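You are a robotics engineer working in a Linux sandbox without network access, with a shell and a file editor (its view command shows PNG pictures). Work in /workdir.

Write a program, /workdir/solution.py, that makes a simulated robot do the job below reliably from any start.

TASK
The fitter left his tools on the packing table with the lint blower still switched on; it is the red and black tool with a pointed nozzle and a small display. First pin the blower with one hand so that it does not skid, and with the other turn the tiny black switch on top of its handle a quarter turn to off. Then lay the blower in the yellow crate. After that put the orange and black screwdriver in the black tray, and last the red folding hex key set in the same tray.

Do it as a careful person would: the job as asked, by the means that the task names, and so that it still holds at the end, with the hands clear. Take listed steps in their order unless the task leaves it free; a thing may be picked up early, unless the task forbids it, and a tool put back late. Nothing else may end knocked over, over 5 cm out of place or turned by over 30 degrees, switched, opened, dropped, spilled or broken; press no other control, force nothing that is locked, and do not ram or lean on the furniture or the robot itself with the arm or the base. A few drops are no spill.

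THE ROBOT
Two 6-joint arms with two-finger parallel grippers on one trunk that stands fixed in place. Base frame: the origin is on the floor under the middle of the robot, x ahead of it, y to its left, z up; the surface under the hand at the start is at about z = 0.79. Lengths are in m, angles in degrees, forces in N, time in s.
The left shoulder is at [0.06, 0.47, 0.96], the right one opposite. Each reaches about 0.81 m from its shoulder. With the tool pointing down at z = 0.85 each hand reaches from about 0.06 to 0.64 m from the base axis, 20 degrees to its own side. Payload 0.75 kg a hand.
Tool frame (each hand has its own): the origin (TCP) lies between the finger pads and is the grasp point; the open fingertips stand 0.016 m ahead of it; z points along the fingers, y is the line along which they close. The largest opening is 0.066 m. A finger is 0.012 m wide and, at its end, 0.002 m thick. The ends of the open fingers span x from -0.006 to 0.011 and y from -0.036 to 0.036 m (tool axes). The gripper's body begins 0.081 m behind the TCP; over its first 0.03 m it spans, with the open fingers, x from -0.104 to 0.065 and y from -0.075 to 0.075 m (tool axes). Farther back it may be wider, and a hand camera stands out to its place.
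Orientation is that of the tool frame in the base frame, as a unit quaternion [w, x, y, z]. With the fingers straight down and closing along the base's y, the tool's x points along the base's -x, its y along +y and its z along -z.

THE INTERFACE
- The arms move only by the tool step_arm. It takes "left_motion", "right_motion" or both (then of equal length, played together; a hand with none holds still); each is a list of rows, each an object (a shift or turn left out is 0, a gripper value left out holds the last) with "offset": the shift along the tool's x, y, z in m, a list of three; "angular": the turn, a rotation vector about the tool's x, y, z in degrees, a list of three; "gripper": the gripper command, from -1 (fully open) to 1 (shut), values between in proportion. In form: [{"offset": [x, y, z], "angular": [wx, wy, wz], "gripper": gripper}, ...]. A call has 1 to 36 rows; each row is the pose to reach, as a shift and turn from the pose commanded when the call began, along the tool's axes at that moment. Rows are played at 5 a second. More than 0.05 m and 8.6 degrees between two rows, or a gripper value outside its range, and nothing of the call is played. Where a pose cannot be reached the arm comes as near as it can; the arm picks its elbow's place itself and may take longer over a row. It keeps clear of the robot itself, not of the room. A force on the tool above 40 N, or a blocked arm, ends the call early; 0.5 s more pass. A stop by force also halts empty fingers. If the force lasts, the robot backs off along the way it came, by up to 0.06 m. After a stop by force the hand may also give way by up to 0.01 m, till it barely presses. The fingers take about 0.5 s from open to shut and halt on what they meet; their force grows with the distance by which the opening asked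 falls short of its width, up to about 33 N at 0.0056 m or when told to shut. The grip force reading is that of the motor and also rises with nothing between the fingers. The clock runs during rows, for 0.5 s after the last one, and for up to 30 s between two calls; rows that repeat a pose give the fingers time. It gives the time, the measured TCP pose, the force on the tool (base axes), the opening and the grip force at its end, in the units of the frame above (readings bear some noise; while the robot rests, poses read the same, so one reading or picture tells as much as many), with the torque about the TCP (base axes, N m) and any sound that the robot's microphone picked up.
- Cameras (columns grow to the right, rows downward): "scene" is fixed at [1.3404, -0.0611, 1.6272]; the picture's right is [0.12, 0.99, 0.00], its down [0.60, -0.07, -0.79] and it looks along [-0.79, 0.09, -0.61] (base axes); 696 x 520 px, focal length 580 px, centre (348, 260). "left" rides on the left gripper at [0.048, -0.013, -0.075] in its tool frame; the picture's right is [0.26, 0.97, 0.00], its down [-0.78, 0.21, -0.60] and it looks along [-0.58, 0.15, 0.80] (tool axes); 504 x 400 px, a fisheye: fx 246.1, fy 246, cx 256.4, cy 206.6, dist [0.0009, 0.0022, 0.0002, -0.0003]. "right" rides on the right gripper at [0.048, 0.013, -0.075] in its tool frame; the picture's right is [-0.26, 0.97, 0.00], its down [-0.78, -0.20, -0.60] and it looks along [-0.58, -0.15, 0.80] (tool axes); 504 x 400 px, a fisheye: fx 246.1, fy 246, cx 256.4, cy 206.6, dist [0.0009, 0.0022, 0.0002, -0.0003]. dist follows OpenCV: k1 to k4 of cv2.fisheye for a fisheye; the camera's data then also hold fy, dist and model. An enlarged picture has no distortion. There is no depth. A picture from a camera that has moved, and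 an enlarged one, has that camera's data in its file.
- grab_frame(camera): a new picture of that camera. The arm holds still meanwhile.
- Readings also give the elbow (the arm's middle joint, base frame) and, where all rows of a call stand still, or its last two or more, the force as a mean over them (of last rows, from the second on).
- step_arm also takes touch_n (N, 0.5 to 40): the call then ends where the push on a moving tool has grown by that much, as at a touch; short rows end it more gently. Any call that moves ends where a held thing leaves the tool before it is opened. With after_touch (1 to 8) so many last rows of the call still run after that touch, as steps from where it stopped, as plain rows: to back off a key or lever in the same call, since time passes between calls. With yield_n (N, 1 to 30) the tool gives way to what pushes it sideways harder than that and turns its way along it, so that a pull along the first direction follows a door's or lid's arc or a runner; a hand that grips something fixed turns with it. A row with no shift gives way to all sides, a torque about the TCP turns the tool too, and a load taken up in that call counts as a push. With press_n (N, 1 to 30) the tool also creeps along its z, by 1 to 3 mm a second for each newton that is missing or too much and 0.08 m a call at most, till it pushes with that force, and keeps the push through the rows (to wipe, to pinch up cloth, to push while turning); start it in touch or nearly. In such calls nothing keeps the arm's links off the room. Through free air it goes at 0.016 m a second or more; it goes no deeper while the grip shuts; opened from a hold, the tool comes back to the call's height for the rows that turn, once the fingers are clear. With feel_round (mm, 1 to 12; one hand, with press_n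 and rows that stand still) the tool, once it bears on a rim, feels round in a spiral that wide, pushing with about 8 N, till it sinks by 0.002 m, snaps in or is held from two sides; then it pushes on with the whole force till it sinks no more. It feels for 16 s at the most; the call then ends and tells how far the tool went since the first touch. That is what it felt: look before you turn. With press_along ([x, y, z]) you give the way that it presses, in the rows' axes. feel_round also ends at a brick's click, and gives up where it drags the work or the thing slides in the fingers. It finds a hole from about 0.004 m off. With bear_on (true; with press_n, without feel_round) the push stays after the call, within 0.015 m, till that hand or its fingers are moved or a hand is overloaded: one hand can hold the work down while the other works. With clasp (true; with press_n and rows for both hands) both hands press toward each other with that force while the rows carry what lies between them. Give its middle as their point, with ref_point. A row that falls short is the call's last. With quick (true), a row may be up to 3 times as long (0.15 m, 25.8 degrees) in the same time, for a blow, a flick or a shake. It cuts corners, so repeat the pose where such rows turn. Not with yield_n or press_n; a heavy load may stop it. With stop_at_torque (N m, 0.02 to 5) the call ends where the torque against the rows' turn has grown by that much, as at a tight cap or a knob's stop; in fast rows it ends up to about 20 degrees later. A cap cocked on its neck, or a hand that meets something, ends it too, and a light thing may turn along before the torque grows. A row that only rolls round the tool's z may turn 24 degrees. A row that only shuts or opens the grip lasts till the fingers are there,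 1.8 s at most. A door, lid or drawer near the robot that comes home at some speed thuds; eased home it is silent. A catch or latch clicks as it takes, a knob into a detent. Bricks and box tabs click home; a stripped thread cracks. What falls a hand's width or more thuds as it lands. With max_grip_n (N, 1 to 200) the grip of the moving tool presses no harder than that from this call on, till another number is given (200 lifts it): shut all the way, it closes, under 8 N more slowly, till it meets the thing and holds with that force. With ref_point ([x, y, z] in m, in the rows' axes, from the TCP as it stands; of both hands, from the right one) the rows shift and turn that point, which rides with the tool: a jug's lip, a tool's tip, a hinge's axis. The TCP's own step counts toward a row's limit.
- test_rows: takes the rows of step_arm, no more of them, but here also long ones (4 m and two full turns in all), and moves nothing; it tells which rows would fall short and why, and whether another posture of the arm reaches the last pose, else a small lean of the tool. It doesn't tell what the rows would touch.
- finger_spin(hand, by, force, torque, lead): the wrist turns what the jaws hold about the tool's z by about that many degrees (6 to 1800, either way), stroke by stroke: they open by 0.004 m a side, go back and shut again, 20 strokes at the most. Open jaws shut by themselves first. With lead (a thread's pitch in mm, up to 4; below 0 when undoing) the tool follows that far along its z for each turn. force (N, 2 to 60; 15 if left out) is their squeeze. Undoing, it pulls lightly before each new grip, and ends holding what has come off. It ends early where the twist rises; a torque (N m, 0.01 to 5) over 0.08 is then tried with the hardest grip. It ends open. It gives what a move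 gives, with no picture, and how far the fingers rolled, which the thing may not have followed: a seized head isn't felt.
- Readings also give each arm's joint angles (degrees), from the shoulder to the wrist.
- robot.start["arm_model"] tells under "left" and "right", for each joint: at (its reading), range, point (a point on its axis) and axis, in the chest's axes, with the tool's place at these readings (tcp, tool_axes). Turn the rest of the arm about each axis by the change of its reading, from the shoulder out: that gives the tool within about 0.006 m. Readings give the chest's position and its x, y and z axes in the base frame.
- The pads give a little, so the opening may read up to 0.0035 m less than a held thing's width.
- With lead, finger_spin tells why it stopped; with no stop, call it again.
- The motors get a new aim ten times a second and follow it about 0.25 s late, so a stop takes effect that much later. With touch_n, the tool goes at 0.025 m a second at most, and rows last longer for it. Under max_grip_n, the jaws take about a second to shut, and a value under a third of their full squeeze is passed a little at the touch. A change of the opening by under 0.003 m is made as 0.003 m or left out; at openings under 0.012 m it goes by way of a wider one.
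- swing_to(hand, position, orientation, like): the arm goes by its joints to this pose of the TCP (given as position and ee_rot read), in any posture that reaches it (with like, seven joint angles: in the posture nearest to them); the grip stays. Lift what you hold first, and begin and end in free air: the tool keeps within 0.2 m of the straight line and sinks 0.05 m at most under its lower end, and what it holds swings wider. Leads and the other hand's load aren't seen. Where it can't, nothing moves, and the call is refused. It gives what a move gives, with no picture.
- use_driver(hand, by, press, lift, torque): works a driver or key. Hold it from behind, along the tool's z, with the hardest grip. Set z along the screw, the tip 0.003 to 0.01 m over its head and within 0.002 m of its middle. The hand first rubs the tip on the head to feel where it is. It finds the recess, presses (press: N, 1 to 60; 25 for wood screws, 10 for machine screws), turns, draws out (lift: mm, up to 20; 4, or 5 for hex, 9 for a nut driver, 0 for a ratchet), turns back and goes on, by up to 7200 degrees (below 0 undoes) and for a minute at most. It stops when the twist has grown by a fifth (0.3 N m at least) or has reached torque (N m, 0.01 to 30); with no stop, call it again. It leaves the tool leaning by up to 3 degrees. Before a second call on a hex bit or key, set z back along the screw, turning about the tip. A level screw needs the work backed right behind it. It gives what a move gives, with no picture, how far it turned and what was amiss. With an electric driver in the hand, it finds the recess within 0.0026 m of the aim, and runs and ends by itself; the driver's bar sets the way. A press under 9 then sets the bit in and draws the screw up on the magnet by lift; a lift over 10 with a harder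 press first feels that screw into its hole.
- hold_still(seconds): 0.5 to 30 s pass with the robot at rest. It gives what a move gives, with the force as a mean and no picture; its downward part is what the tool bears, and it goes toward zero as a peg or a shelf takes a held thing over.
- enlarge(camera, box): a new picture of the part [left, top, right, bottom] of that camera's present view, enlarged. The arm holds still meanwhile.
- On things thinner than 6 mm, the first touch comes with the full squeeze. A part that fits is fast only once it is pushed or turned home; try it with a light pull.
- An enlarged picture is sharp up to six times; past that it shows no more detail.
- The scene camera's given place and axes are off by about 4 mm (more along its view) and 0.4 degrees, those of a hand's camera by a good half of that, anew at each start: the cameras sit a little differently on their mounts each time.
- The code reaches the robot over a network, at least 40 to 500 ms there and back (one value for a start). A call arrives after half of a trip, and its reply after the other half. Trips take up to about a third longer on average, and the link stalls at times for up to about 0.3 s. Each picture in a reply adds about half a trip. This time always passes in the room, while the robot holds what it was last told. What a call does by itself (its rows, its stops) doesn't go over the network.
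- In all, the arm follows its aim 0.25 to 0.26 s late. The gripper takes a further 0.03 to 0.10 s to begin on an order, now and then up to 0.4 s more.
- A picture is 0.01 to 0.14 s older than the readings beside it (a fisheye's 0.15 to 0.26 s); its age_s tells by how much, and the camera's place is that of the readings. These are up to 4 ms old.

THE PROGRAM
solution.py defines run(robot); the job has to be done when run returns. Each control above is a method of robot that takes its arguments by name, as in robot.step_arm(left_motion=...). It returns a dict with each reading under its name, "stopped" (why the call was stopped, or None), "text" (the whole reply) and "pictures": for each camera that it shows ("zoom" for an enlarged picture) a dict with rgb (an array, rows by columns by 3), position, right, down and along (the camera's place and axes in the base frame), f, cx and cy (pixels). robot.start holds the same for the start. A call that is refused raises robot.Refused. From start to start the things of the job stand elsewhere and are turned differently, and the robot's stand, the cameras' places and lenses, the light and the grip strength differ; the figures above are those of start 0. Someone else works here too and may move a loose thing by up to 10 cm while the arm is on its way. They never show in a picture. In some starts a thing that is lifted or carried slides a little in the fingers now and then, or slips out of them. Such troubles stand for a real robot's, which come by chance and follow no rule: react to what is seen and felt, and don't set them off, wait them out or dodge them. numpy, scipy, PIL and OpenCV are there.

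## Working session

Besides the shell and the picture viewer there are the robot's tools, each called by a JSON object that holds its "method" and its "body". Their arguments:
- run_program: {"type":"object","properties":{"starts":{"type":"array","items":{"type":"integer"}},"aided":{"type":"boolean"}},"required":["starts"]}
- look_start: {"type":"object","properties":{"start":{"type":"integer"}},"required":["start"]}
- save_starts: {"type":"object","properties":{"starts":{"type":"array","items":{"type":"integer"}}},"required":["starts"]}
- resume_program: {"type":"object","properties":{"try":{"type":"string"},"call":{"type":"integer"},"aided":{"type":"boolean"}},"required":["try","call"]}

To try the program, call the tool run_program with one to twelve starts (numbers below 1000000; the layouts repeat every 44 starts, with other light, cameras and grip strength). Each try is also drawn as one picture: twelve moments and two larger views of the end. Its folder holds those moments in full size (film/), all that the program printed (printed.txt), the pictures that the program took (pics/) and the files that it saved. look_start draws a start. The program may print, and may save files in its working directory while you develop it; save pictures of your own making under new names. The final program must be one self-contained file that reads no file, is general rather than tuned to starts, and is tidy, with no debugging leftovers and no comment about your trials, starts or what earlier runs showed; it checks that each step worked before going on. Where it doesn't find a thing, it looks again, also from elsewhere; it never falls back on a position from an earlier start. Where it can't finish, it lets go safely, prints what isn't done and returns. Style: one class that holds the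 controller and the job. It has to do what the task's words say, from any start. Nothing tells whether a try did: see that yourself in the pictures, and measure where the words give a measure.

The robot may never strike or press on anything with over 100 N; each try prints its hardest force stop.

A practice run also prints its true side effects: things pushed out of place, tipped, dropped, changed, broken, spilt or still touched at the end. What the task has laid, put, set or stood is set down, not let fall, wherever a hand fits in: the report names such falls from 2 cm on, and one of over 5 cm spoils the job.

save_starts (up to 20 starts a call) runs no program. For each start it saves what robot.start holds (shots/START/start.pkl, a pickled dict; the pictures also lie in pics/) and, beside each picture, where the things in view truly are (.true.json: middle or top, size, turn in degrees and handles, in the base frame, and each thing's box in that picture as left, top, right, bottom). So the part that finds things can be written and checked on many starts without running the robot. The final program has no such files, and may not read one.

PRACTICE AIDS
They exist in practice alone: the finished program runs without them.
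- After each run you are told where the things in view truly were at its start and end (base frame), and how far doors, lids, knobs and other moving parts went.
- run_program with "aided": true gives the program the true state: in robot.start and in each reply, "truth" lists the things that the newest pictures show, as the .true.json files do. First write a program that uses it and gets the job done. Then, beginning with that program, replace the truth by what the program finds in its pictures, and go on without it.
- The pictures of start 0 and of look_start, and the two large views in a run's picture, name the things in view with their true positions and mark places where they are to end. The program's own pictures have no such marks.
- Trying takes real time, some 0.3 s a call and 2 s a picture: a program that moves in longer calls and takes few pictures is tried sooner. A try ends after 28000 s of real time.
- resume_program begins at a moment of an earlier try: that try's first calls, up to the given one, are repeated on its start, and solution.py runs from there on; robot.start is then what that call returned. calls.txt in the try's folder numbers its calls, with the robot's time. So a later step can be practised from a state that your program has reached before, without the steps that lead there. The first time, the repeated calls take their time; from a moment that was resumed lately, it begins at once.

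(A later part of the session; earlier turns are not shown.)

```bash
cd /workdir && wc -l src/*.py && cat src/a_geometry.py
```

```text
  200 src/a_geometry.py
  129 src/b_things.py
  231 src/c_sight.py
  736 src/d_job.py
 1296 total
"""Switch off the lint blower and lay it in the crate, then put the screwdriver and the hex keys in the tray.

Lengths are in metres and angles in degrees. A hand's pose is (x, y, z, tilt about x, tilt about y, yaw),
all zero angles being fingers down. A thing's place is (x, y, yaw, height above the table, pitch).
"""
import itertools
from collections import Counter
from functools import partial
from types import SimpleNamespace

import cv2
import numpy as np
from scipy.spatial.transform import Rotation

TABLE = 0.79
UP = np.array([0.0, 0.0, 1.0])


# ---------------------------------------------------------------- geometry

def turn(vectors):
    """Rotation matrices for rotation vectors."""
    vectors = np.asarray(vectors, float)
    return Rotation.from_rotvec(vectors.reshape(-1, 3), degrees=True).as_matrix().reshape(vectors.shape + (3,))


def spin(angles, axis=2):
    """Rotation matrices about one of the coordinate axes."""
    return turn(np.multiply.outer(angles, np.eye(3)[axis]))


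def wrap(angle, period=360.0):
    return (angle + period / 2) % period - period / 2


def ramp(value, low, high):
    return np.clip((value - low) / (high - low), 0, 1)


def length(vectors):
    return np.linalg.norm(vectors, axis=-1)


def grid(*values):
    """All combinations of the values, one to a row."""
    return np.array(list(itertools.product(*values)), float)


def block(x0, x1, y0, y1, z0, z1, radius=0):
    """Points that span a box with rounded edges, given in millimetres."""
    ways = grid((0, 1), (0, 1), (0, 1))[1:] if radius else np.ones((1, 3))
    middle = np.array([x0 + x1, y0 + y1, z0 + z1]) / 2
    corner = np.array([x1 - x0, y1 - y0, z1 - z0]) / 2 - radius + radius * ways / length(ways)[:, None]
    return np.vstack([middle + corner * sign for sign in grid((-1, 1), (-1, 1), (-1, 1))]) / 1000


def barrel(*rings):
    """Points that span a round body along x, given as rings (x, height, radius) in millimetres."""
    a = np.linspace(0, 2 * np.pi, 12, endpoint=False)
    return np.vstack([np.c_[np.full(12, x), r * np.cos(a), z + r * np.sin(a)] for x, z, r in rings]) / 1000


def wires(corners, spacing=0.014):
    """Points along the edges of a solid whose eight corners are ordered like those of a block."""
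    edges = [(corners[i], corners[i | bit]) for i in range(8) for bit in (1, 2, 4) if not i & bit]
    points = np.vstack([np.linspace(a, b, int(length(b - a) / spacing) + 2) for a, b in edges])
    return np.unique(points.round(4), axis=0)


def solid(corners, position=np.zeros(3), axes=np.eye(3)):
    """The box round some points, carried to a position and turned: its middle, axes and half sizes."""
    low, high = corners.min(0), corners.max(0)
    return position + axes @ (low + high) / 2, axes, (high - low) / 2


def clearance(points, solids):
    """How near each set of points comes to any of the solids."""
    gap = np.full(points.shape[:-2], 1.0)
    low, high = points.reshape(-1, 3).min(0), points.reshape(-1, 3).max(0)
    for middle, axes, half in solids:
        if length(middle - np.clip(middle, low, high)) < length(half) + 0.06:
            beyond = np.abs((points - middle) @ axes) - half
            gap = np.minimum(gap, (length(np.maximum(beyond, 0)) + np.minimum(beyond.max(-1), 0)).min(-1))
    return gap


# ---------------------------------------------------------------- the arms

SHOULDER = {'left': np.array([0.06, 0.47, 0.96]), 'right': np.array([0.06, -0.47, 0.96])}
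UPPER_ARM, FOREARM, HAND = 0.3059, 0.3, 0.1997
SHORT_REACH, EASY_REACH, FULL_REACH, BENT_ELBOW = 0.535, 0.572, 0.594, 58
FINGERS_DOWN = np.diag([-1.0, 1.0, -1.0])
FLANGE = np.array([[0.0, 0.0, 1.0], [0.0, 1.0, 0.0], [-1.0, 0.0, 0.0]])
WIDEST, EMPTY, LEEWAY, FINGERTIP = 0.066, 0.004, 0.01, 0.017
PALM = [block(-28, 22, -75, 75, -118, -81), block(-104, -55, -25, 25, -140, -81),
        block(45, 65, -26, 26, -100, -75), block(-30, 30, -30, 30, -230, -118)]
FINGER = np.array([[-22, 7, -76], [-0.5, 0, 17], [-22, 36, -76], [-0.5, 2, 17],
                   [27, 2, -76], [7.5, 0, 17], [27, 37, -76], [7.5, 2, 17]]) / 1000
PALM_POINTS = np.vstack([wires(corners) for corners in PALM])


def fingers(opening):
    return [(FINGER + [0, opening / 2, 0]) * [1, side, 1] for side in (-1, 1)]


def finger_points(opening):
    return np.vstack([wires(corners) for corners in fingers(opening)])


def attitude(poses):
    """The tool's axes at these poses."""
    return turn(poses[..., 3:] * [1, 1, 0]) @ spin(poses[..., 5]) @ FINGERS_DOWN


def pointing(poses):
    """The direction of the fingers at these poses."""
    tilt = np.radians(poses[..., 3:5])
    sine = np.sinc(length(tilt) / np.pi)
    return np.stack([-sine * tilt[..., 1], sine * tilt[..., 0], -np.cos(length(tilt))], -1)


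def leaning(angle, towards):
    """The change of pose that points the fingers by an angle towards a compass direction."""
    angle, towards = np.broadcast_arrays(angle, np.radians(towards))
    zero = np.zeros(angle.shape)
    return np.stack([zero, zero, zero, angle * np.sin(towards), -angle * np.cos(towards), zero], -1)


def shifted(poses, offset):
    return np.concatenate([poses[..., :3] + offset, poses[..., 3:]], -1)


def carried(points, poses):
    """Where points given in the tool's frame lie at each of the poses."""
    return poses[..., None, :3] + points @ np.swapaxes(attitude(poses), -1, -2)


def bearing(hand, poses):
    return np.degrees(np.arctan2(poses[..., 1] - SHOULDER[hand][1], poses[..., 0] - SHOULDER[hand][0]))


def unwound(hand, poses):
    """The same poses with the yaw that the wrist reaches without passing its stop."""
    poses = np.array(poses, float)
    poses[..., 5] = bearing(hand, poses) + wrap(poses[..., 5] - bearing(hand, poses))
    return poses


def as_pose(hand, position, axes):
    across = np.cross(-UP, axes[:, 2])
    tilt = across / max(length(across), 1e-9) * np.degrees(np.arctan2(length(across), -axes[2, 2]))
    level = turn(tilt).T @ axes @ FINGERS_DOWN
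    return unwound(hand, np.r_[position, tilt[:2], np.degrees(np.arctan2(level[1, 0], level[0, 0]))])


def arm_joints(hand, poses):
    """Swivel, shoulder and elbow angles, and the wrist's distance from the shoulder."""
    wrist = poses[..., :3] - HAND * pointing(poses) - SHOULDER[hand]
    span = length(wrist)
    elbow = np.arccos(np.clip((span ** 2 - UPPER_ARM ** 2 - FOREARM ** 2) / (2 * UPPER_ARM * FOREARM), -1, 1))
    shoulder = -np.arcsin(wrist[..., 2] / span) - np.arctan2(FOREARM * np.sin(elbow),
                                                             UPPER_ARM + FOREARM * np.cos(elbow))
    return np.degrees(np.stack([np.arctan2(wrist[..., 1], wrist[..., 0]), shoulder, elbow], -1)), span


def joints(hand, poses):
    """All six joint angles."""
    arm = arm_joints(hand, poses)[0]
    forearm = spin(arm[..., 0]) @ spin(arm[..., 1] + arm[..., 2], 1)
    wrist = np.swapaxes(forearm, -1, -2) @ attitude(poses) @ FLANGE.T
    angles = np.stack([np.arctan2(wrist[..., 1, 0], -wrist[..., 2, 0]), np.arccos(np.clip(wrist[..., 0, 0], -1, 1)),
                       np.arctan2(wrist[..., 0, 1], wrist[..., 0, 2])], -1)
    return np.concatenate([arm, np.degrees(angles)], -1)


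def tool_at(hand, q):
    """The tool's position and axes for six joint angles."""
    upper = spin(q[0]) @ spin(q[1], 1)
    forearm = upper @ spin(q[2], 1)
    axes = forearm @ spin(q[3], 0) @ spin(q[4], 1) @ spin(q[5], 0) @ FLANGE
    return SHOULDER[hand] + UPPER_ARM * upper[:, 0] + FOREARM * forearm[:, 0] + HAND * axes[:, 2], axes


def within_reach(hand, poses, reach):
    """The poses, leant along the arm as little as brings them into its range, and that lean (inf if none does)."""
    leans = np.array(sorted(np.arange(-24, 45.0), key=abs))
    trials = poses[..., None, :] + leaning(leans, bearing(hand, poses)[..., None])
    arm, span = arm_joints(hand, trials)
    fits = (span < reach) & (arm[..., 1] > -97)
    lean = leans[fits.argmax(-1)]
    return poses + leaning(lean, bearing(hand, poses)), np.where(fits.any(-1), np.abs(lean), np.inf)


def joint_lag(poses, hand):
    """How far each joint rests behind its command after turning backward (first row) or forward (second)."""
    radius = length(poses[:2] - SHOULDER[hand][:2])
    return np.array([[-0.15, 0.4 - 4.85 * radius, -0.4, -0.1, -0.5, -0.2],
                     [0.15, 1.35 - 2.1 * radius, 0.6, 0.3, 0.2, 0.2]])
```

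```bash
cd /workdir && sed -n 1,420p src/d_job.py
```

```text
# ---------------------------------------------------------------- the robot and its job

OTHER = {'left': 'right', 'right': 'left'}
REST = {'left': np.array([0.15, 0.24, 1.08, 0, 0, -69]), 'right': np.array([0.15, -0.24, 1.08, 0, 0, 69])}
STOWAGE = {'blower': 'crate', 'screwdriver': 'tray', 'hex key set': 'tray'}
WORK_AREA = (0.15, -0.85), (0.82, 0.85)
LOOKOUTS = grid((0.32, 0.6), (-0.6, -0.3, 0, 0.3, 0.6))
TABLE_TOP = solid(block(-500, 1500, -1500, 1500, 0, 1000 * TABLE))
PEDESTALS = [solid(block(-70, 70, -70, 70, -200, 60), shoulder) for shoulder in SHOULDER.values()]
LEANS = (18, -18, 34, -34, 50, -50)
ROW_TIME, HOVER, OVER_THE_RIM = 0.2, 0.038, 0.13
AWKWARD, MISSED = 16, 1e3


class Setback(Exception):
    """A step did not work, but may be tried again."""


def crowding(gap, least, ample):
    """The cost of a gap: nothing if ample, growing as it narrows, and prohibitive under the least."""
    return 10 * ramp(gap, ample, least) ** 2 + MISSED * (gap < least)


def backed_off(poses, rise):
    """The poses drawn back along the fingers until they are higher by the rise."""
    way = pointing(poses)
    return shifted(poses, way * rise / np.minimum(way[..., 2:], -0.6))


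def moved(before, after, distance, angle):
    return length(before[:2] - after[:2]) > distance or abs(wrap(before[2] - after[2])) > angle


def nearest_hand(place):
    return min(OTHER, key=lambda hand: length(place[:2] - SHOULDER[hand][:2]))


def lookout(hand, place, roll):
    """A pose well above the table from which a hand points at a place."""
    heading, distance = bearing(hand, place), length(place[:2] - SHOULDER[hand][:2])
    radius = np.clip(distance, 0.27, 0.48)
    pose = np.r_[SHOULDER[hand][:2] + radius * spin(heading)[:2, 0], TABLE + 0.2, 0, 0, heading + roll]
    return pose + leaning(np.degrees(np.arctan2(distance - radius, 0.2)), heading)


class Job:
    def __init__(self, robot):
        self.robot = robot
        self.now = robot.start
        self.aim = {hand: self.pose(hand) for hand in OTHER}
        self.extra_lag = {hand: np.zeros((2, 6)) for hand in OTHER}
        self.adrift = {hand: False for hand in OTHER}
        self.reach = EASY_REACH
        self.load = {hand: None for hand in OTHER}
        self.shapes = dict(SHAPES)
        self.places = {}
        self.doubts = set(SHAPES)
        self.switched_off = False
        self.stowed = set()
        self.regrips, self.surprises = Counter(), Counter()

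    # ------------------------------------------------------------ moving

    def call(self, control, **arguments):
        reply = getattr(self.robot, control)(**arguments)
        if 'left_position' in reply:
            self.now = reply
        return reply

    def pose(self, hand):
        w, x, y, z = self.now[hand + '_ee_rot']
        return as_pose(hand, self.now[hand + '_position'], Rotation.from_quat([x, y, z, w]).as_matrix())

    def opening(self, hand):
        return self.now[hand + '_width']

    def reached(self, hand, poses, limit=FULL_REACH):
        load = self.load[hand]
        return within_reach(hand, poses, min(self.reach, load.shape.reach if load else limit))[0]

    def play(self, hand, aims, opening=None, **options):
        """Commands a series of poses, one to a row. Tells whether the arm went through them unhindered."""
        grip = {} if opening is None else {'gripper': float(np.clip(1 - 2 * opening / WIDEST, -1, 1))}
        self.check_load(hand)
        for first in range(0, len(aims), 36):
            part, axes = np.array(aims[first:first + 36]), attitude(self.aim[hand])
            offsets = (part[:, :3] - self.aim[hand][:3]) @ axes
            turns = Rotation.from_matrix(axes.T @ attitude(part)).as_rotvec(degrees=True)
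            rows = [{'offset': a.tolist(), 'angular': b.tolist(), **grip} for a, b in zip(offsets, turns)]
            reply = self.call('step_arm', **{hand + '_motion': rows}, **options)
            hindered = reply['stopped'] or 'out of reach' in reply['text']
            self.aim[hand] = self.pose(hand) if hindered else part[-1]
            self.adrift[hand] |= bool(hindered or 'press_n' in options)
            self.check_load(hand)
            if hindered:
                return False
        return True

    def move(self, hand, *stops, speed=0.2, opening=None, free=True):
        """Goes through the stops on straight lines, commanding each joint ahead by the lag that friction gives it."""
        stops = np.vstack([self.pose(hand), unwound(hand, np.array(stops))])
        steps = np.diff(stops, axis=0)
        rows = np.maximum(length(steps[:, :3]) / (speed * ROW_TIME), length(steps[:, 3:]) / min(7, 100 * speed))
        marks = np.r_[0, np.cumsum(rows + 1e-6)]
        pace = np.r_[0.5, np.ones(int(marks[-1])), 0.5, 0.2]
        times = np.r_[0, np.cumsum(pace)] * marks[-1] / pace.sum()
        path = np.stack([np.interp(times, marks, column) for column in stops.T], 1)
        path[1:] = self.reached(hand, path[1:])
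        wanted = joints(hand, path)
        commands, anchor, way = [joints(hand, self.aim[hand])], wanted[0], np.zeros(6)
        lag, extra = commands[0] - wanted[0], self.load[hand].extra_lag if self.load[hand] else self.extra_lag[hand]
        for pose, before, angles in zip(path[1:], wanted, wanted[1:]):
            turning = np.abs(angles - anchor) > 0.04
            way, anchor = np.where(turning, np.sign(angles - anchor), way), np.where(turning, angles, anchor)
            backward, forward = joint_lag(pose, hand) + extra
            old, lag = lag, np.where(way > 0, forward, np.where(way < 0, backward, lag))
            if len(commands) == 1 and np.abs(lag - old).max() > 0.8:
                commands.append(before + lag)
            commands.append(angles + lag)
        aims = [self.aim[hand]]
        for before, angles in zip(commands, commands[1:]):
            position, axes = tool_at(hand, angles)
            swing = Rotation.from_matrix(axes.T @ attitude(aims[-1])).magnitude()
            count = int(max(length(position - aims[-1][:3]) / 0.046, np.degrees(swing) / 8)) + 1
            aims += [as_pose(hand, *tool_at(hand, q)) for q in np.linspace(before, angles, count + 1)[1:]]
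        done = self.play(hand, aims[1:] + aims[-1:], opening)
        if done and free:
            miss = wanted[-1] - joints(hand, self.pose(hand))
            extra[:] = np.clip(extra + 0.7 * np.array([way < 0, way > 0]) * miss, -1.5, 1.5)
        return done

    def ease(self, hand):
        """Deals with a stop. A stretched arm's friction reads as a great force while shoulder and elbow turn
        against each other, so it is lifted by the one, then bent by the other, and stays more bent afterwards."""
        angles = joints(hand, self.pose(hand))
        bend = max(BENT_ELBOW - angles[2], 4)
        if self.reach == SHORT_REACH and angles[2] > BENT_ELBOW - 6 or angles[2] > BENT_ELBOW + 6:
            raise Setback(f'the {hand} hand was held up')
        self.reach = SHORT_REACH
        braced = angles + np.array([0, -2, -2, 0, 0, 0])
        lifted = braced + (bend / 2 + 4) * np.array([0, -1, 0, 0, 1, 0])
        bent = lifted + np.array([0, 2, bend + 2, 0, -bend, 0])
        series = np.vstack([np.linspace(braced, lifted, 9), np.linspace(lifted, bent, 9)])
        if not self.play(hand, [as_pose(hand, *tool_at(hand, q)) for q in series]):
            raise Setback(f'the {hand} hand was held up')

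    def go(self, hand, goal, **options):
        """A straight move through free air."""
        while not self.move(hand, goal, **options):
            self.ease(hand)

    def rise(self, hand, height, **options):
        self.go(hand, shifted(self.pose(hand), height * UP), **options)

    def settle(self, hand, goal, tolerance, speed, opening=None):
        """Moves until the hand reads within the tolerance of a goal close to a thing."""
        for _ in range(4):
            if not self.move(hand, goal, speed=speed, opening=opening):
                self.ease(hand)
                break
            miss = length((goal[:3] - self.pose(hand)[:3]) * [1, 1, 0.6])
            if not tolerance < miss < 0.01:
                break
        if length((goal[:3] - self.pose(hand)[:3]) * [1, 1, 0.6]) > tolerance + 0.003:
            raise Setback(f'the {hand} hand did not get down to its place')

    def set_fingers(self, hand, opening):
        self.play(hand, [self.aim[hand]] * 2, opening)

    def swing(self, hand, pose):
        """Goes to a pose in free air by an absolute command, after which the commanded pose is known for sure."""
        pose = self.reached(hand, pose)
        x, y, z, w = Rotation.from_matrix(attitude(pose)).as_quat().tolist()
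        try:
            reply = self.call('swing_to', hand=hand, position=pose[:3].tolist(), orientation=[w, x, y, z])
            self.aim[hand], self.adrift[hand] = (self.pose(hand), True) if reply['stopped'] else (pose, False)
        except self.robot.Refused:
            self.move(hand, pose)

    def things(self, *without):
        return [box for name, place in self.places.items() if name not in without
                for box in bulk_of(self.shapes[name], place)]

    def obstacles(self, name, other_pose):
        """The known things but one, and the rest of the robot with the other hand at a pose."""
        return self.things(name) + PEDESTALS + bulk_of_hand(other_pose, WIDEST)

    def arch(self, hand, goal, opening):
        """The lowest arch to a pose that keeps the hand and its load clear of everything."""
        load = self.load[hand]
        sagged = in_hand(load.shape.points, load.hold) @ spin([-load.sag, load.sag], 1) if load else []
        points = np.vstack([PALM_POINTS, finger_points(opening), *sagged])
        start, goal = self.pose(hand), unwound(hand, goal)
        path = np.linspace(start, goal, 4 + int(length((goal - start) * [30, 30, 0, 0.05, 0.05, 0.05])))
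        lifts = np.arange(0, 0.2, 0.015)
        cloud = carried(points, self.reached(hand, path[:, None] + np.outer(lifts, np.eye(6)[2])))
        gaps = np.minimum(clearance(cloud, self.obstacles(load and load.name, self.pose(OTHER[hand]))),
                          cloud[..., 2].min(-1) - TABLE - 0.008)
        heights = path[:, 2] + lifts[np.argmax(np.minimum(gaps, 0.028) - 0.01 * lifts, 1)]
        raised = np.where(heights > path[:, 2], heights, 0)
        heights = np.max([heights, np.r_[raised[1:], 0], np.r_[0, raised[:-1]]], 0)
        path[:, 2] = np.minimum(np.maximum.accumulate(heights), np.maximum.accumulate(heights[::-1])[::-1])
        return *path, goal

    def travel(self, hand, goal, speed=0.2, opening=None):
        widest = max(self.opening(hand), opening or 0)
        while not self.move(hand, *self.arch(hand, goal, widest), speed=speed, opening=opening):
            self.ease(hand)
        if length(self.pose(hand)[:3] - goal[:3]) > 0.03:
            raise Setback(f'the {hand} hand did not arrive')

    def withdraw(self, hand):
        """Lifts an empty hand straight up, clear of the things on the table."""
        if self.pose(hand)[2] < TABLE + 0.12:
            if self.opening(hand) > EMPTY and self.now[hand + '_finger_force'] > 5:
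                self.set_fingers(hand, self.opening(hand) + 0.012)
            self.rise(hand, TABLE + 0.17 - self.pose(hand)[2], speed=0.1, free=not self.adrift[hand])
        if self.adrift[hand]:
            self.swing(hand, self.pose(hand))

    def park(self, hand):
        if length(self.pose(hand)[:3] - REST[hand][:3]) > 0.05:
            self.withdraw(hand)
            self.travel(hand, REST[hand], speed=0.23, opening=WIDEST)

    # ------------------------------------------------------------ looking

    def view(self, camera, around=None):
        """A new picture, or an enlarged one round some points, with the hands' own parts marked as unseen."""
        if around is None:
            picture = self.call('grab_frame', camera=camera)['pictures'][camera]
        else:
            whole, points = around
            pixels, size = project(whole, points), np.array(whole.maps.shape[1::-1])
            half = np.minimum(size / 2, np.maximum((pixels.max(0) - pixels.min(0)) / size, 1 / 6).max() * size / 2)
            middle = np.clip((pixels.max(0) + pixels.min(0)) / 2, half, size - half)
            box = [int(round(value)) for value in np.r_[middle - half, middle + half]]
            picture = self.call('enlarge', camera=camera, box=box)['pictures']['zoom']
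        view = make_view(picture, self.pose(camera)[:3] if camera in OTHER else None)
        for hand in OTHER:
            for corners in fingers(self.opening(hand) + 0.002) + ([] if hand == camera else PALM):
                hide(view, carried(wires(corners), self.pose(hand)), 5)
        return view

    def holder_at(self, place):
        """The bin that a place lies in or over, if any."""
        for holder in BINS:
            if holder in self.places:
                offset = (place[:2] - self.places[holder][:2]) @ spin(self.places[holder][2])[:2, :2]
                if (np.abs(offset) < SHAPES[holder].inside + 0.01).all():
                    return holder
        return None

    def bins_near(self, points, distance):
        return [holder for holder in BINS if holder in self.places
                and clearance(points, bulk_of(SHAPES[holder], self.places[holder])) < distance]

    def looks(self, shape, place):
        """A shape as it shows against the table or the bin at a place."""
        holder = None if hasattr(shape, 'inside') else self.holder_at(place)
        return against(shape, SHAPES[holder].parts[0][0] if holder else PALE)

    def odd_ways(self, name, guess, radius):
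        """The shapes, heights and pitches of a tool that has fallen on its side or onto a rim."""
        shape, half = SHAPES[name], extent(SHAPES[name])[0]
        ways = [(side, (0, 0)) for side in SIDES[name]]
        for holder in self.bins_near(origin(guess)[None], radius):
            ways += [(shape, (half * np.sin(np.radians(abs(pitch))), pitch)) for pitch in LEANS]
            ways += [(shape, (SHAPES[holder].height, 0))]
        return ways

    def recognise(self, view, name, guess, radius, thorough=False):
        """Finds a thing in a view, at its guessed place or else within a radius of it."""
        def judged(shape, place, least_match, least_visible, bonus):
            found = fit(view, self.looks(shape, place), place)
            found.shape, found.score = shape, found.match + 0.2 * found.visible + bonus
            borne = not propped(found.place) or self.bins_near(posed(shape.points, found.place), 0.025)
            return [found] if borne and found.match > least_match and found.visible > least_visible else []

        def searched(shape, rest, least_match, bonus):
            places = search(view, self.looks(shape, guess), guess[:2] - radius, guess[:2] + radius, rest)
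            return [found for place in places for found in judged(shape, place, least_match, 0.25, bonus)]

        fits = judged(self.shapes[name], guess, 0.55, 0.15, 0.03)
        if not any(found.match > 0.85 for found in fits):
            fits += searched(SHAPES[name], (0, 0), 0.64, 0)
        if thorough and name in SIDES and not any(found.match > 0.73 for found in fits):
            for shape, rest in self.odd_ways(name, guess, radius):
                fits += searched(shape, rest, 0.72, -0.08)
        return max(fits, key=lambda found: found.score, default=None)

    def note(self, name, found):
        self.shapes[name], self.places[name] = found.shape, found.place

    def survey(self, names):
        """Looks for things anywhere on the table with the scene camera, and gives the names of those it finds."""
        whole, seen = self.view('scene'), []
        for name in names:
            shape = SHAPES[name]
            places = search(whole, against(shape, PALE), *WORK_AREA)
            fits = sorted((fit(whole, self.looks(shape, place), place) for place in places),
                          key=lambda f: -f.match - 0.2 * f.visible)
            for found in fits[:3]:
                if name not in BINS:
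                    close = self.view('scene', (whole, posed(1.5 * shape.points, found.place)))
                    rivals = [f.place for f in fits if length(f.place[:2] - found.place[:2]) < 0.12]
                    found = max((fit(close, self.looks(shape, at), at) for at in rivals), key=lambda f: f.match)
                if found.match > 0.5 and found.visible > 0.3:
                    self.shapes[name], self.places[name] = shape, found.place * [1, 1, 1, 0, 0]
                    seen.append(name)
                    break
        return seen

    def watch(self, hand, name, twice=False):
        """Looks at a thing with a hand's camera until it is seen lying still, and notes it and its neighbours."""
        before, load, unseen = None if twice else self.places[name], self.load[hand], 0
        for _ in range(12):
            view = self.view(hand)
            for _, points, _ in load.shape.parts if load else ():
                hide(view, carried(in_hand(points, load.hold), self.pose(hand)), 8)
            found = self.recognise(view, name, self.places[name], 0.13, thorough=name in self.doubts)
            if found is not None:
                self.note(name, found)
                if before is not None and not moved(before, found.place, *((0.0015, 1.5) if twice else (0.03, 8))):
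                    self.doubts.discard(name)
                    self.note_neighbours(view, name, load and load.name)
                    return found
                before, twice = found.place, True
                self.call('hold_still', seconds=0.5)
            elif unseen < 2:
                unseen += 1
                self.rise(hand, 0.04, speed=0.1)
            else:
                break
        self.doubts.add(name)
        raise Setback(f'the {hand} hand does not see the {name} lying still')

    def note_neighbours(self, view, name, held):
        for other, place in self.places.items():
            if other not in (name, held) and length(place[:2] - self.places[name][:2]) < 0.1 + extent(SHAPES[other])[0]:
                in_sight = fit(view, self.looks(self.shapes[other], place), place).visible > 0.2
                found = self.recognise(view, other, place, 0.1) if in_sight else None
                if found is not None and found.match > 0.75 and found.visible > 0.5:
                    self.note(other, found)

    def look_at(self, hand, name, place, roll=0):
        """Tells whether a hand, from well above, sees a thing near a place."""
        self.park(OTHER[hand])
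        self.travel(hand, lookout(hand, place, roll), opening=WIDEST)
        found = self.recognise(self.view(hand), name, place, 0.18, thorough=True)
        if found is not None:
            self.note(name, found)
            self.watch(hand, name)
        return found is not None

    def locate(self, hand, name):
        """Makes sure of a thing's place: looks where it was last, then with the scene camera, then everywhere."""
        if name not in self.doubts:
            return
        if name in self.places and any(self.look_at(hand, name, self.places[name], roll) for roll in (0, 70)):
            return
        self.park(hand)
        if self.survey([name]) and self.look_at(nearest_hand(self.places[name]), name, self.places[name], -70):
            return
        for x, y in sorted(LOOKOUTS, key=lambda point: point[1]):
            if self.look_at(nearest_hand(np.array([x, y])), name, np.array([x, y, 0, 0, 0])):
                return
        raise Setback(f'the {name} is nowhere to be seen')

    def read_switch(self, hand, blower):
        """The switch's mark, as a hand sees it on the blower that it has just found, or None if it is unclear."""
        around = self.view(hand), posed(block(-95, -70, -12, 12, 50, 60), blower.place)
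        mark = find_mark(self.view(hand, around), blower.place, blower.tilt)
        return mark if mark.contrast > 0.25 and ON - 20 <= mark.angle <= OFF + 20 else None

    def review_hold(self, hand):
        """Looks at how a thing really sits in the fingers, for it may have slid or sagged."""
        load, view, pose = self.load[hand], self.view(hand), self.pose(hand)
        self.check_load(hand)
        shape = against(self.looks(load.shape, pose), PALE)
        changes = grid((0, -0.015, 0.015), [0], (0, 0.008), [0], (0, -10, 10, -20, 20), [0])
        found = max((fit_held(view, shape, pose, load.hold + change) for change in changes), key=lambda f: f.match)
        found = fit_held(view, shape, pose, found.hold)
        load.hold, load.sag = (found.hold, 10) if found.match > 0.7 else (load.hold, 25)
        return found

    # ------------------------------------------------------------ planning

    def strain(self, hand, poses, opening, obstacles, touched=(), rise=None, bias=0, limit=FULL_REACH):
        """The cost of working at each of the poses and of coming down to it, and the poses as the arm reaches them."""
        poses, lean = within_reach(hand, poses, min(self.reach, limit))
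        above = backed_off(poses, 0.09) if rise is None else shifted(poses, rise * UP)
        above, lean_above = within_reach(hand, above, self.reach)
        cost = bias + (lean / 5) ** 2 + MISSED * ((lean > 26) | np.isinf(lean_above))
        for stage in (poses, above):
            angles = joints(hand, stage)
            twist = np.maximum(np.abs(angles[:, 5]), np.abs(wrap(stage[:, 5] - bearing(hand, stage))))
            cost = cost + MISSED * ((np.abs(angles[:, 3]) > 80) | (angles[:, 4] < 15) | (angles[:, 4] > 120))
            cost = cost + 2 * ramp(twist, 100, 165) + MISSED * (twist > 165)
            cost = cost + 2 * ramp(arm_joints(hand, stage)[1], 0.53, FULL_REACH) ** 2
        best = np.argsort(cost)[:min(400, (cost < MISSED).sum())]
        gaps = np.zeros(len(poses))
        if len(best):
            gaps[best] = np.min([np.minimum(
                clearance(carried(PALM_POINTS, stage), obstacles + list(touched) + [TABLE_TOP]) - 0.005,
                clearance(carried(finger_points(opening), stage), obstacles))
                for stage in (poses[best], (2 * poses[best] + above[best]) / 3)], 0)
        return cost + crowding(gaps, 0.002, 0.025), poses

    def plan_transfer(self, hand, name, spots, spot_costs):
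        """The cheapest way for a hand to grip a thing and set it down on one of the spots."""
        shape, place = self.shapes[name], self.places[name]
        along, flip, pitch, askew = grid(shape.slack, (0, 180), np.arange(-30, 61, 7.5), (0, -12, 12, -24, 24)).T
        grips = leaning(pitch, flip + askew) + np.outer(flip + askew, np.eye(6)[5])
        grips[:, 0], grips[:, 2] = shape.grip[0] + along, shape.grip[1]
        best, obstacles = SimpleNamespace(cost=MISSED), self.obstacles(name, REST[OTHER[hand]])
        for opening in sorted({min(shape.width + play, WIDEST) for play in (0.013, 0.024)}, reverse=True):
            play, risk, tried = opening - shape.width, 8 * (opening < min(shape.width + 0.02, WIDEST)), set()
            costs, poses = self.strain(hand, pose_on(place, grips), opening, obstacles, bulk_of(shape, place),
                                       limit=shape.reach)
```

```bash
cd /workdir && sed -n 420,740p src/d_job.py
```

```text
                                       limit=shape.reach)
            costs += risk + (pitch / 20) ** 2 + (askew * 0.0024 / play) ** 2 + (along / 0.015) ** 2
            for k in np.argsort(costs):
                if costs[k] >= best.cost or len(tried) > 14:
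                    break
                if (flip[k], pitch[k]) not in tried:
                    tried.add((flip[k], pitch[k]))
                    cost = costs[k] + self.plan_release(hand, name, hold_on(place, poses[k]), spots, spot_costs)[0]
                    if cost < best.cost:
                        best = SimpleNamespace(cost=cost, grip=grips[k], opening=opening)
        return best

    def plan_release(self, hand, name, hold, spots, spot_costs):
        """The cost of the best spot for a thing that is held in a given way, and that spot."""
        if not len(spots):
            return MISSED, None
        shape, obstacles = self.shapes[name], self.obstacles(name, REST[OTHER[hand]])
        costs = self.strain(hand, pose_on(spots, hold), shape.width + LEEWAY, obstacles, rise=0.09, bias=spot_costs,
                            limit=shape.reach)[0]
        return costs.min(), spots[costs.argmin()]

    def spots_in(self, name, holder):
        """Places on the floor of a bin for a thing, leaving room for what is still to come, and their costs."""
        shape, inside = self.shapes[name], SHAPES[holder].inside
        x, y, yaw = grid(np.linspace(-0.6, 0.6, 13) * inside[0], np.linspace(-0.6, 0.6, 13) * inside[1],
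                         np.arange(0, 360, 15)).T
        local = np.c_[x, y, yaw, np.tile([FLOOR, 0], (len(x), 1))]
        gaps = (inside - np.abs(posed(np.vstack(shape.bulk), local)[..., :2])).min((1, 2))
        local, gaps = local[gaps > 0.008], gaps[gaps > 0.008]
        place = self.places[holder]
        spots = np.c_[place[:2] + local[:, :2] @ spin(place[2])[:2, :2].T, local[:, 2:] + place[2:]]
        gaps = np.minimum(gaps, clearance(posed(shape.points, spots), self.things(name, holder)) + 0.004)
        costs = crowding(gaps, 0.008, 0.25 * inside[0])
        for other in set(STOWAGE) - self.stowed - {name}:
            if STOWAGE[other] == holder:
                berths = grid((-0.45, 0.45), (-0.2, 0.2), [0], [FLOOR], [0]) * np.r_[inside, 1, 1, 1]
                room = np.max([clearance(posed(shape.points, local), bulk_of(SHAPES[other], at)) for at in berths], 0)
                costs += 20 * ramp(room, 0.025, -0.015) ** 2
        return spots[costs < MISSED], costs[costs < MISSED]

    def spots_near(self, name):
        """Free places on the table where a thing can be worked on from straight above, and their costs."""
        shape, place, hand = self.shapes[name], self.places[name], nearest_hand(self.places[STOWAGE[name]])
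        height = 0 if propped(place) else place[3]
        spots = grid(np.arange(0.3, 0.52, 0.02), np.arange(-0.4, 0.3, 0.02), np.arange(0, 360, 15), [height], [0])
        key = posed(np.array([[SWITCH_X if name == 'blower' else shape.grip[0], 0, 0]]), spots)[:, 0]
        radius = length(key[:, :2] - SHOULDER[hand][:2])
        ends = posed(np.vstack(shape.bulk), spots)[..., 0]
        usable = (radius < 0.56) & (radius > 0.3) & (ends.min(1) > 0.25) & (ends.max(1) < 0.56)
        if name == 'blower':
            usable &= (np.abs(wrap(spots[:, 2] + 90)) < 50) & (length(spots[:, :2] - SHOULDER['right'][:2]) < 0.68)
        spots, radius = spots[usable], radius[usable]
        costs = (crowding(clearance(posed(shape.points, spots), self.things(name)), 0.02, 0.06)
                 + 4 * ramp(radius, 0.49, 0.56) + 10 * length(spots[:, :2] - place[:2])
                 + np.abs(wrap(spots[:, 2] - place[2])) / 60)
        return spots[costs < MISSED], costs[costs < MISSED]

    def plan_switch(self):
        """How the left hand takes the switch and where the right one pins the blower, both in the blower's frame."""
        place = self.places['blower']
        blower, obstacles = bulk_of(SHAPES['blower'], place), self.things('blower') + PEDESTALS
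        lean, towards, roll = grid((30, 40, 50, 60), np.arange(90, 271, 15), np.arange(0, 360, 22.5)).T
        pins = leaning(lean, towards) + np.outer(towards + roll, np.eye(6)[5])
        pins[:, :3] = PIN_POINT - FINGERTIP * pointing(pins)
        best = SimpleNamespace(cost=MISSED)
        for yaw in (ON, ON + 180):
            sweep = np.array([[SWITCH_X, 0, SWITCH_GRIP, 0, 0, yaw + by] for by in np.linspace(-5, 105, 8)])
            costs, poses = self.strain('left', pose_on(place, sweep), 0.03, obstacles, blower)
            costs += (length(poses[:, 3:5]) / 4) ** 2
            twist = unwound('left', poses)[:, 5]
            if twist[-1] > twist[0] and costs.max() < best.cost:
                swept = [box for pose in poses for box in bulk_of_hand(pose, 0.03)]
                pin_costs, _ = self.strain('right', pose_on(place, pins), 0, obstacles + swept, blower)
                pin_costs += ((lean - 30) / 20) ** 2 + ((towards - 180) / 60) ** 2
                if costs.max() + pin_costs.min() < best.cost:
                    best = SimpleNamespace(cost=costs.max() + pin_costs.min(), pin=pins[pin_costs.argmin()],
                                           grip=np.array([SWITCH_X, 0, SWITCH_GRIP, 0, 0, yaw]))
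        return best

    def arrange(self, name, planner):
        """A plan for working on a thing, which is first brought to a better place if it lies awkwardly."""
        plan = planner()
        if plan.cost > AWKWARD:
            spots = self.spots_near(name)
            moves = {hand: self.plan_transfer(hand, name, *spots) for hand in OTHER}
            hand = min(moves, key=lambda key: moves[key].cost)
            if moves[hand].cost < min(MISSED, 2 * plan.cost):
                self.pick(hand, name, moves[hand])
                self.put_aside(hand)
                plan = planner()
        if plan.cost >= MISSED:
            self.reach = FULL_REACH
            self.doubts.add(name)
            raise Setback(f'there is no way to get at the {name}')
        return plan

    # ------------------------------------------------------------ handling

    def expect(self, name, planned, leeway):
        """Calls for a new plan if a thing is not where it was planned for. Each time, more is put down to the eyes."""
        leeway += 0.012 * self.surprises[name]
        if moved(planned, self.places[name], leeway, 500 * leeway):
            self.surprises[name] += 1
            raise Setback(f'the {name} is somewhere else now')

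    def approach(self, hand, name, relative, opening, leeway=0.03, limit=FULL_REACH):
        """Brings a hand just over a pose on a thing, guided by its camera. Gives that pose and the thing as seen."""
        planned = self.places[name]
        goal = self.reached(hand, pose_on(planned, relative), limit)
        self.travel(hand, backed_off(goal, HOVER + 0.06), opening=opening)
        for attempt in range(5):
            found = self.watch(hand, name, twice=attempt > 0)
            self.expect(name, planned, leeway)
            before, goal = goal, pose_on(found.place, relative)
            goal[3:5] += np.clip(found.tilt, -5, 5)
            goal = self.reached(hand, goal, limit)
            if attempt > 0 and length(goal[:2] - before[:2]) < 0.006:
                return goal, found
            self.go(hand, backed_off(goal, HOVER), speed=0.1)
        raise Setback(f'the {hand} hand does not come to rest over the {name}')

    def pick(self, hand, name, plan):
        self.park(OTHER[hand])
        goal, found = self.approach(hand, name, plan.grip, plan.opening, limit=self.shapes[name].reach)
        tips = carried(finger_points(plan.opening), goal)[:, 2].min() - TABLE - min(found.place[3], 0.01)
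        goal[2] += max(0.004 - tips, 0)
        self.doubts.add(name)
        if plan.opening - found.shape.width < 0.02:
            self.settle(hand, backed_off(goal, HOVER - 0.004), 0.0015, speed=0.05)
        self.settle(hand, goal, 0.003, speed=0.05)
        hold = hold_on(found.place, self.pose(hand))
        self.set_fingers(hand, 0)
        if abs(self.opening(hand) - found.shape.width) > 0.007:
            self.set_fingers(hand, plan.opening)
            raise Setback(f'the fingers did not close on the {name} as they should')
        self.load[hand] = SimpleNamespace(name=name, shape=found.shape, hold=hold, sag=10,
                                          extra_lag=self.extra_lag[hand].copy())
        self.rise(hand, 0.045, speed=0.06)
        self.review_hold(hand)

    def check_load(self, hand):
        """Notices when a held thing has slipped out, and takes it to lie beneath the hand."""
        load = self.load[hand]
        if load and self.opening(hand) < EMPTY:
            self.load[hand], self.places[load.name] = None, place_under(self.pose(hand), load.hold)
            raise Setback(f'the {load.name} slipped out of the {hand} hand')

    def carry(self, hand, spots, costs, height):
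        """Takes the held thing to a height over the best of the spots, and gives that spot."""
        load = self.load[hand]
        here = place_under(self.pose(hand), load.hold)
        detours = 4 * ramp(length(spots[:, :2] - here[:2]) + np.abs(wrap(spots[:, 2] - here[2])) / 600, 0.02, 0.08)
        cost, spot = self.plan_release(hand, load.name, load.hold, spots, costs + detours)
        if cost >= MISSED:
            self.reach = FULL_REACH
            raise Setback(f'the {hand} hand reaches no free spot for the {load.name}')
        self.travel(hand, shifted(pose_on(spot, load.hold), height * UP), speed=0.13)
        return spot

    def set_down(self, hand, spot):
        """Lowers the held thing onto a spot, lets go, and looks how it has come to lie."""
        name, goal = self.load[hand].name, pose_on(spot, self.load[hand].hold)
        self.go(hand, shifted(goal, 0.022 * UP), speed=0.07)
        self.move(hand, shifted(goal, -0.004 * UP), speed=0.03, free=False)
        if self.pose(hand)[2] > goal[2] + 0.018:
            raise Setback(f'the {name} did not come down')
        self.load[hand], self.places[name] = None, spot
        self.set_fingers(hand, self.opening(hand) + LEEWAY)
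        self.rise(hand, 0.11, speed=0.08)
        self.set_fingers(hand, WIDEST)
        return self.watch(hand, name)

    def put_aside(self, hand):
        spots = self.spots_near(self.load[hand].name)
        self.carry(hand, *spots, 0.045)
        self.review_hold(hand)
        self.set_down(hand, self.carry(hand, *spots, 0.035))

    def let_go(self, hand):
        """Lowers the held thing where it is until it rests on something, and opens the fingers."""
        pose = self.pose(hand)
        self.move(hand, np.r_[pose[:2], TABLE + self.load[hand].hold[2], pose[3:]], speed=0.025, free=False)
        self.load[hand] = None
        self.set_fingers(hand, self.opening(hand) + LEEWAY)

    def pin(self, relative):
        """Presses the shut fingers of the right hand on the blower's body, where they stay. Gives its place."""
        goal, found = self.approach('right', 'blower', relative, WIDEST)
        self.set_fingers('right', 0)
        self.settle('right', shifted(goal, 0.012 * UP), 0.003, speed=0.06)
        self.move('right', shifted(goal, 0.002 * UP), speed=0.03, free=False)
        down = (-UP @ attitude(self.aim['right'])).tolist()
        self.play('right', [self.aim['right']] * 10, press_n=10, press_along=down, bear_on=True)
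        self.check_pin(found.place)
        return found.place

    def check_pin(self, place):
        found = self.recognise(self.view('right'), 'blower', place, 0.1)
        place = place if found is None else found.place
        tip = carried(FINGERTIP * UP[None], self.pose('right'))[0] - origin(place)
        if (np.abs(tip @ spin(place[2]) - PIN_POINT) > [0.03, 0.022, 0.016]).any():
            self.doubts.add('blower')
            raise Setback('the blower is not pinned')
        return tip @ spin(place[2]) - PIN_POINT

    def turn_switch(self, goal, angle):
        """Takes the switch with the left hand and turns it by an angle, then gently on against its stop."""
        self.settle('left', goal, 0.002, speed=0.04, opening=0.026)
        self.set_fingers('left', 0)
        if not EMPTY < self.opening('left') < 0.018:
            raise Setback('the fingers did not close on the switch')
        clicked = False
        for angles, options in ((np.linspace(0, angle, 19), {}), (np.arange(16.0), {'stop_at_torque': 0.15})):
            position, axes = self.aim['left'][:3], attitude(self.aim['left'])
            self.play('left', [as_pose('left', position, axes @ spin(-by)) for by in angles[1:]], **options)
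            clicked = clicked or 'click' in self.now['text']
        self.set_fingers('left', 0.026)
        self.rise('left', 0.035, speed=0.06, free=False)
        self.set_fingers('left', WIDEST)
        return clicked

    # ------------------------------------------------------------ the job

    def switch_off(self):
        self.locate('left', 'crate')
        self.locate('right', 'blower')
        plan = self.arrange('blower', self.plan_switch)
        self.park('left')
        pinned = self.pin(plan.pin)
        goal, blower = self.approach('left', 'blower', plan.grip, WIDEST, leeway=0.06)
        mark = self.read_switch('left', blower)
        if mark is None or mark.angle < OFF - 8:
            self.check_pin(pinned)
            turned = mark.angle - ON if mark and mark.angle > ON + 12 else 0
            offset = spin(blower.place[2])[:2, :2] @ mark.offset / 2 if mark else np.zeros(2)
            clicked = self.turn_switch(goal + np.r_[offset, 0, 0, 0, turned], OFF - ON - turned)
            mark = self.read_switch('left', self.watch('left', 'blower'))
            if not (mark.angle > OFF - 8 if mark else clicked):
                raise Setback('the switch did not go to off')
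        self.switched_off = True

    def lies_in(self, name, holder):
        return self.holder_at(self.places[name]) == holder and not propped(self.places[name])

    def stow(self, name, holder):
        hand = nearest_hand(self.places[holder]) if holder in self.places else 'right'
        self.locate(hand, holder)
        self.locate(hand, name)
        hand = nearest_hand(self.places[holder])
        self.regrips[name] += self.lies_in(name, holder)
        if self.regrips[name] > 3 and self.lies_in(name, holder):
            print(f'The {name} lies in the {holder} where it cannot be taken again, and is left there.')
            self.stowed.add(name)
            return
        plan = self.arrange(name, lambda: self.plan_transfer(hand, name, *self.spots_in(name, holder)))
        self.pick(hand, name, plan)
        spot = self.carry(hand, *self.spots_in(name, holder), OVER_THE_RIM)
        for _ in range(3):
            self.review_hold(hand)
            self.watch(hand, holder)
            before, spot = spot, self.carry(hand, *self.spots_in(name, holder), OVER_THE_RIM)
            if not moved(before, spot, 0.04, 20):
                break
        found = self.set_down(hand, spot)
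        mark = self.read_switch(hand, found) if found.shape is SHAPES['blower'] else None
        self.watch(hand, holder)
        if not self.lies_in(name, holder) or abs(found.place[3] - spot[3]) > 0.018:
            raise Setback(f'the {name} does not lie on the floor of the {holder}')
        if mark and mark.angle < OFF - 45:
            self.switched_off = False
            raise Setback('the switch is on again')
        self.stowed.add(name)

    def undone(self):
        """The steps that are still to do, in their order."""
        steps = [] if self.switched_off else [('switch off the blower', self.switch_off)]
        return steps + [(f'put the {name} in the {holder}', partial(self.stow, name, holder))
                        for name, holder in STOWAGE.items() if name not in self.stowed]

    def recover(self):
        """Empties the hands and lifts them clear. The left one gives way first when both are at the blower."""
        for hand in OTHER:
            if self.load[hand]:
                self.put_aside(hand)
        both = all(length(self.pose(hand)[:3] - REST[hand][:3]) > 0.05 for hand in OTHER)
        for hand in OTHER:
            (self.park if both else self.withdraw)(hand)

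    def finish(self):
        for hand in OTHER:
            try:
                if self.load[hand]:
                    self.let_go(hand)
                self.park(hand)
            except (Setback, self.robot.Refused) as setback:
                print(f'While clearing away: {setback}.')
        steps = [text for text, _ in self.undone()]
        print(f'Not done: {", ".join(steps)}.' if steps else 'Done.')

    def run(self):
        for hand in OTHER:
            self.swing(hand, REST[hand])
        self.survey(SHAPES)
        setbacks = Counter()
        while self.undone() and max(setbacks.values(), default=0) < 6 and sum(setbacks.values()) < 24:
            try:
                self.recover()
                self.undone()[0][1]()
                self.reach = EASY_REACH
            except (Setback, self.robot.Refused) as setback:
                print(f'Trying again: {setback}.')
                setbacks[str(setback)] += 1
        self.finish()


def run(robot):
    Job(robot).run()
```

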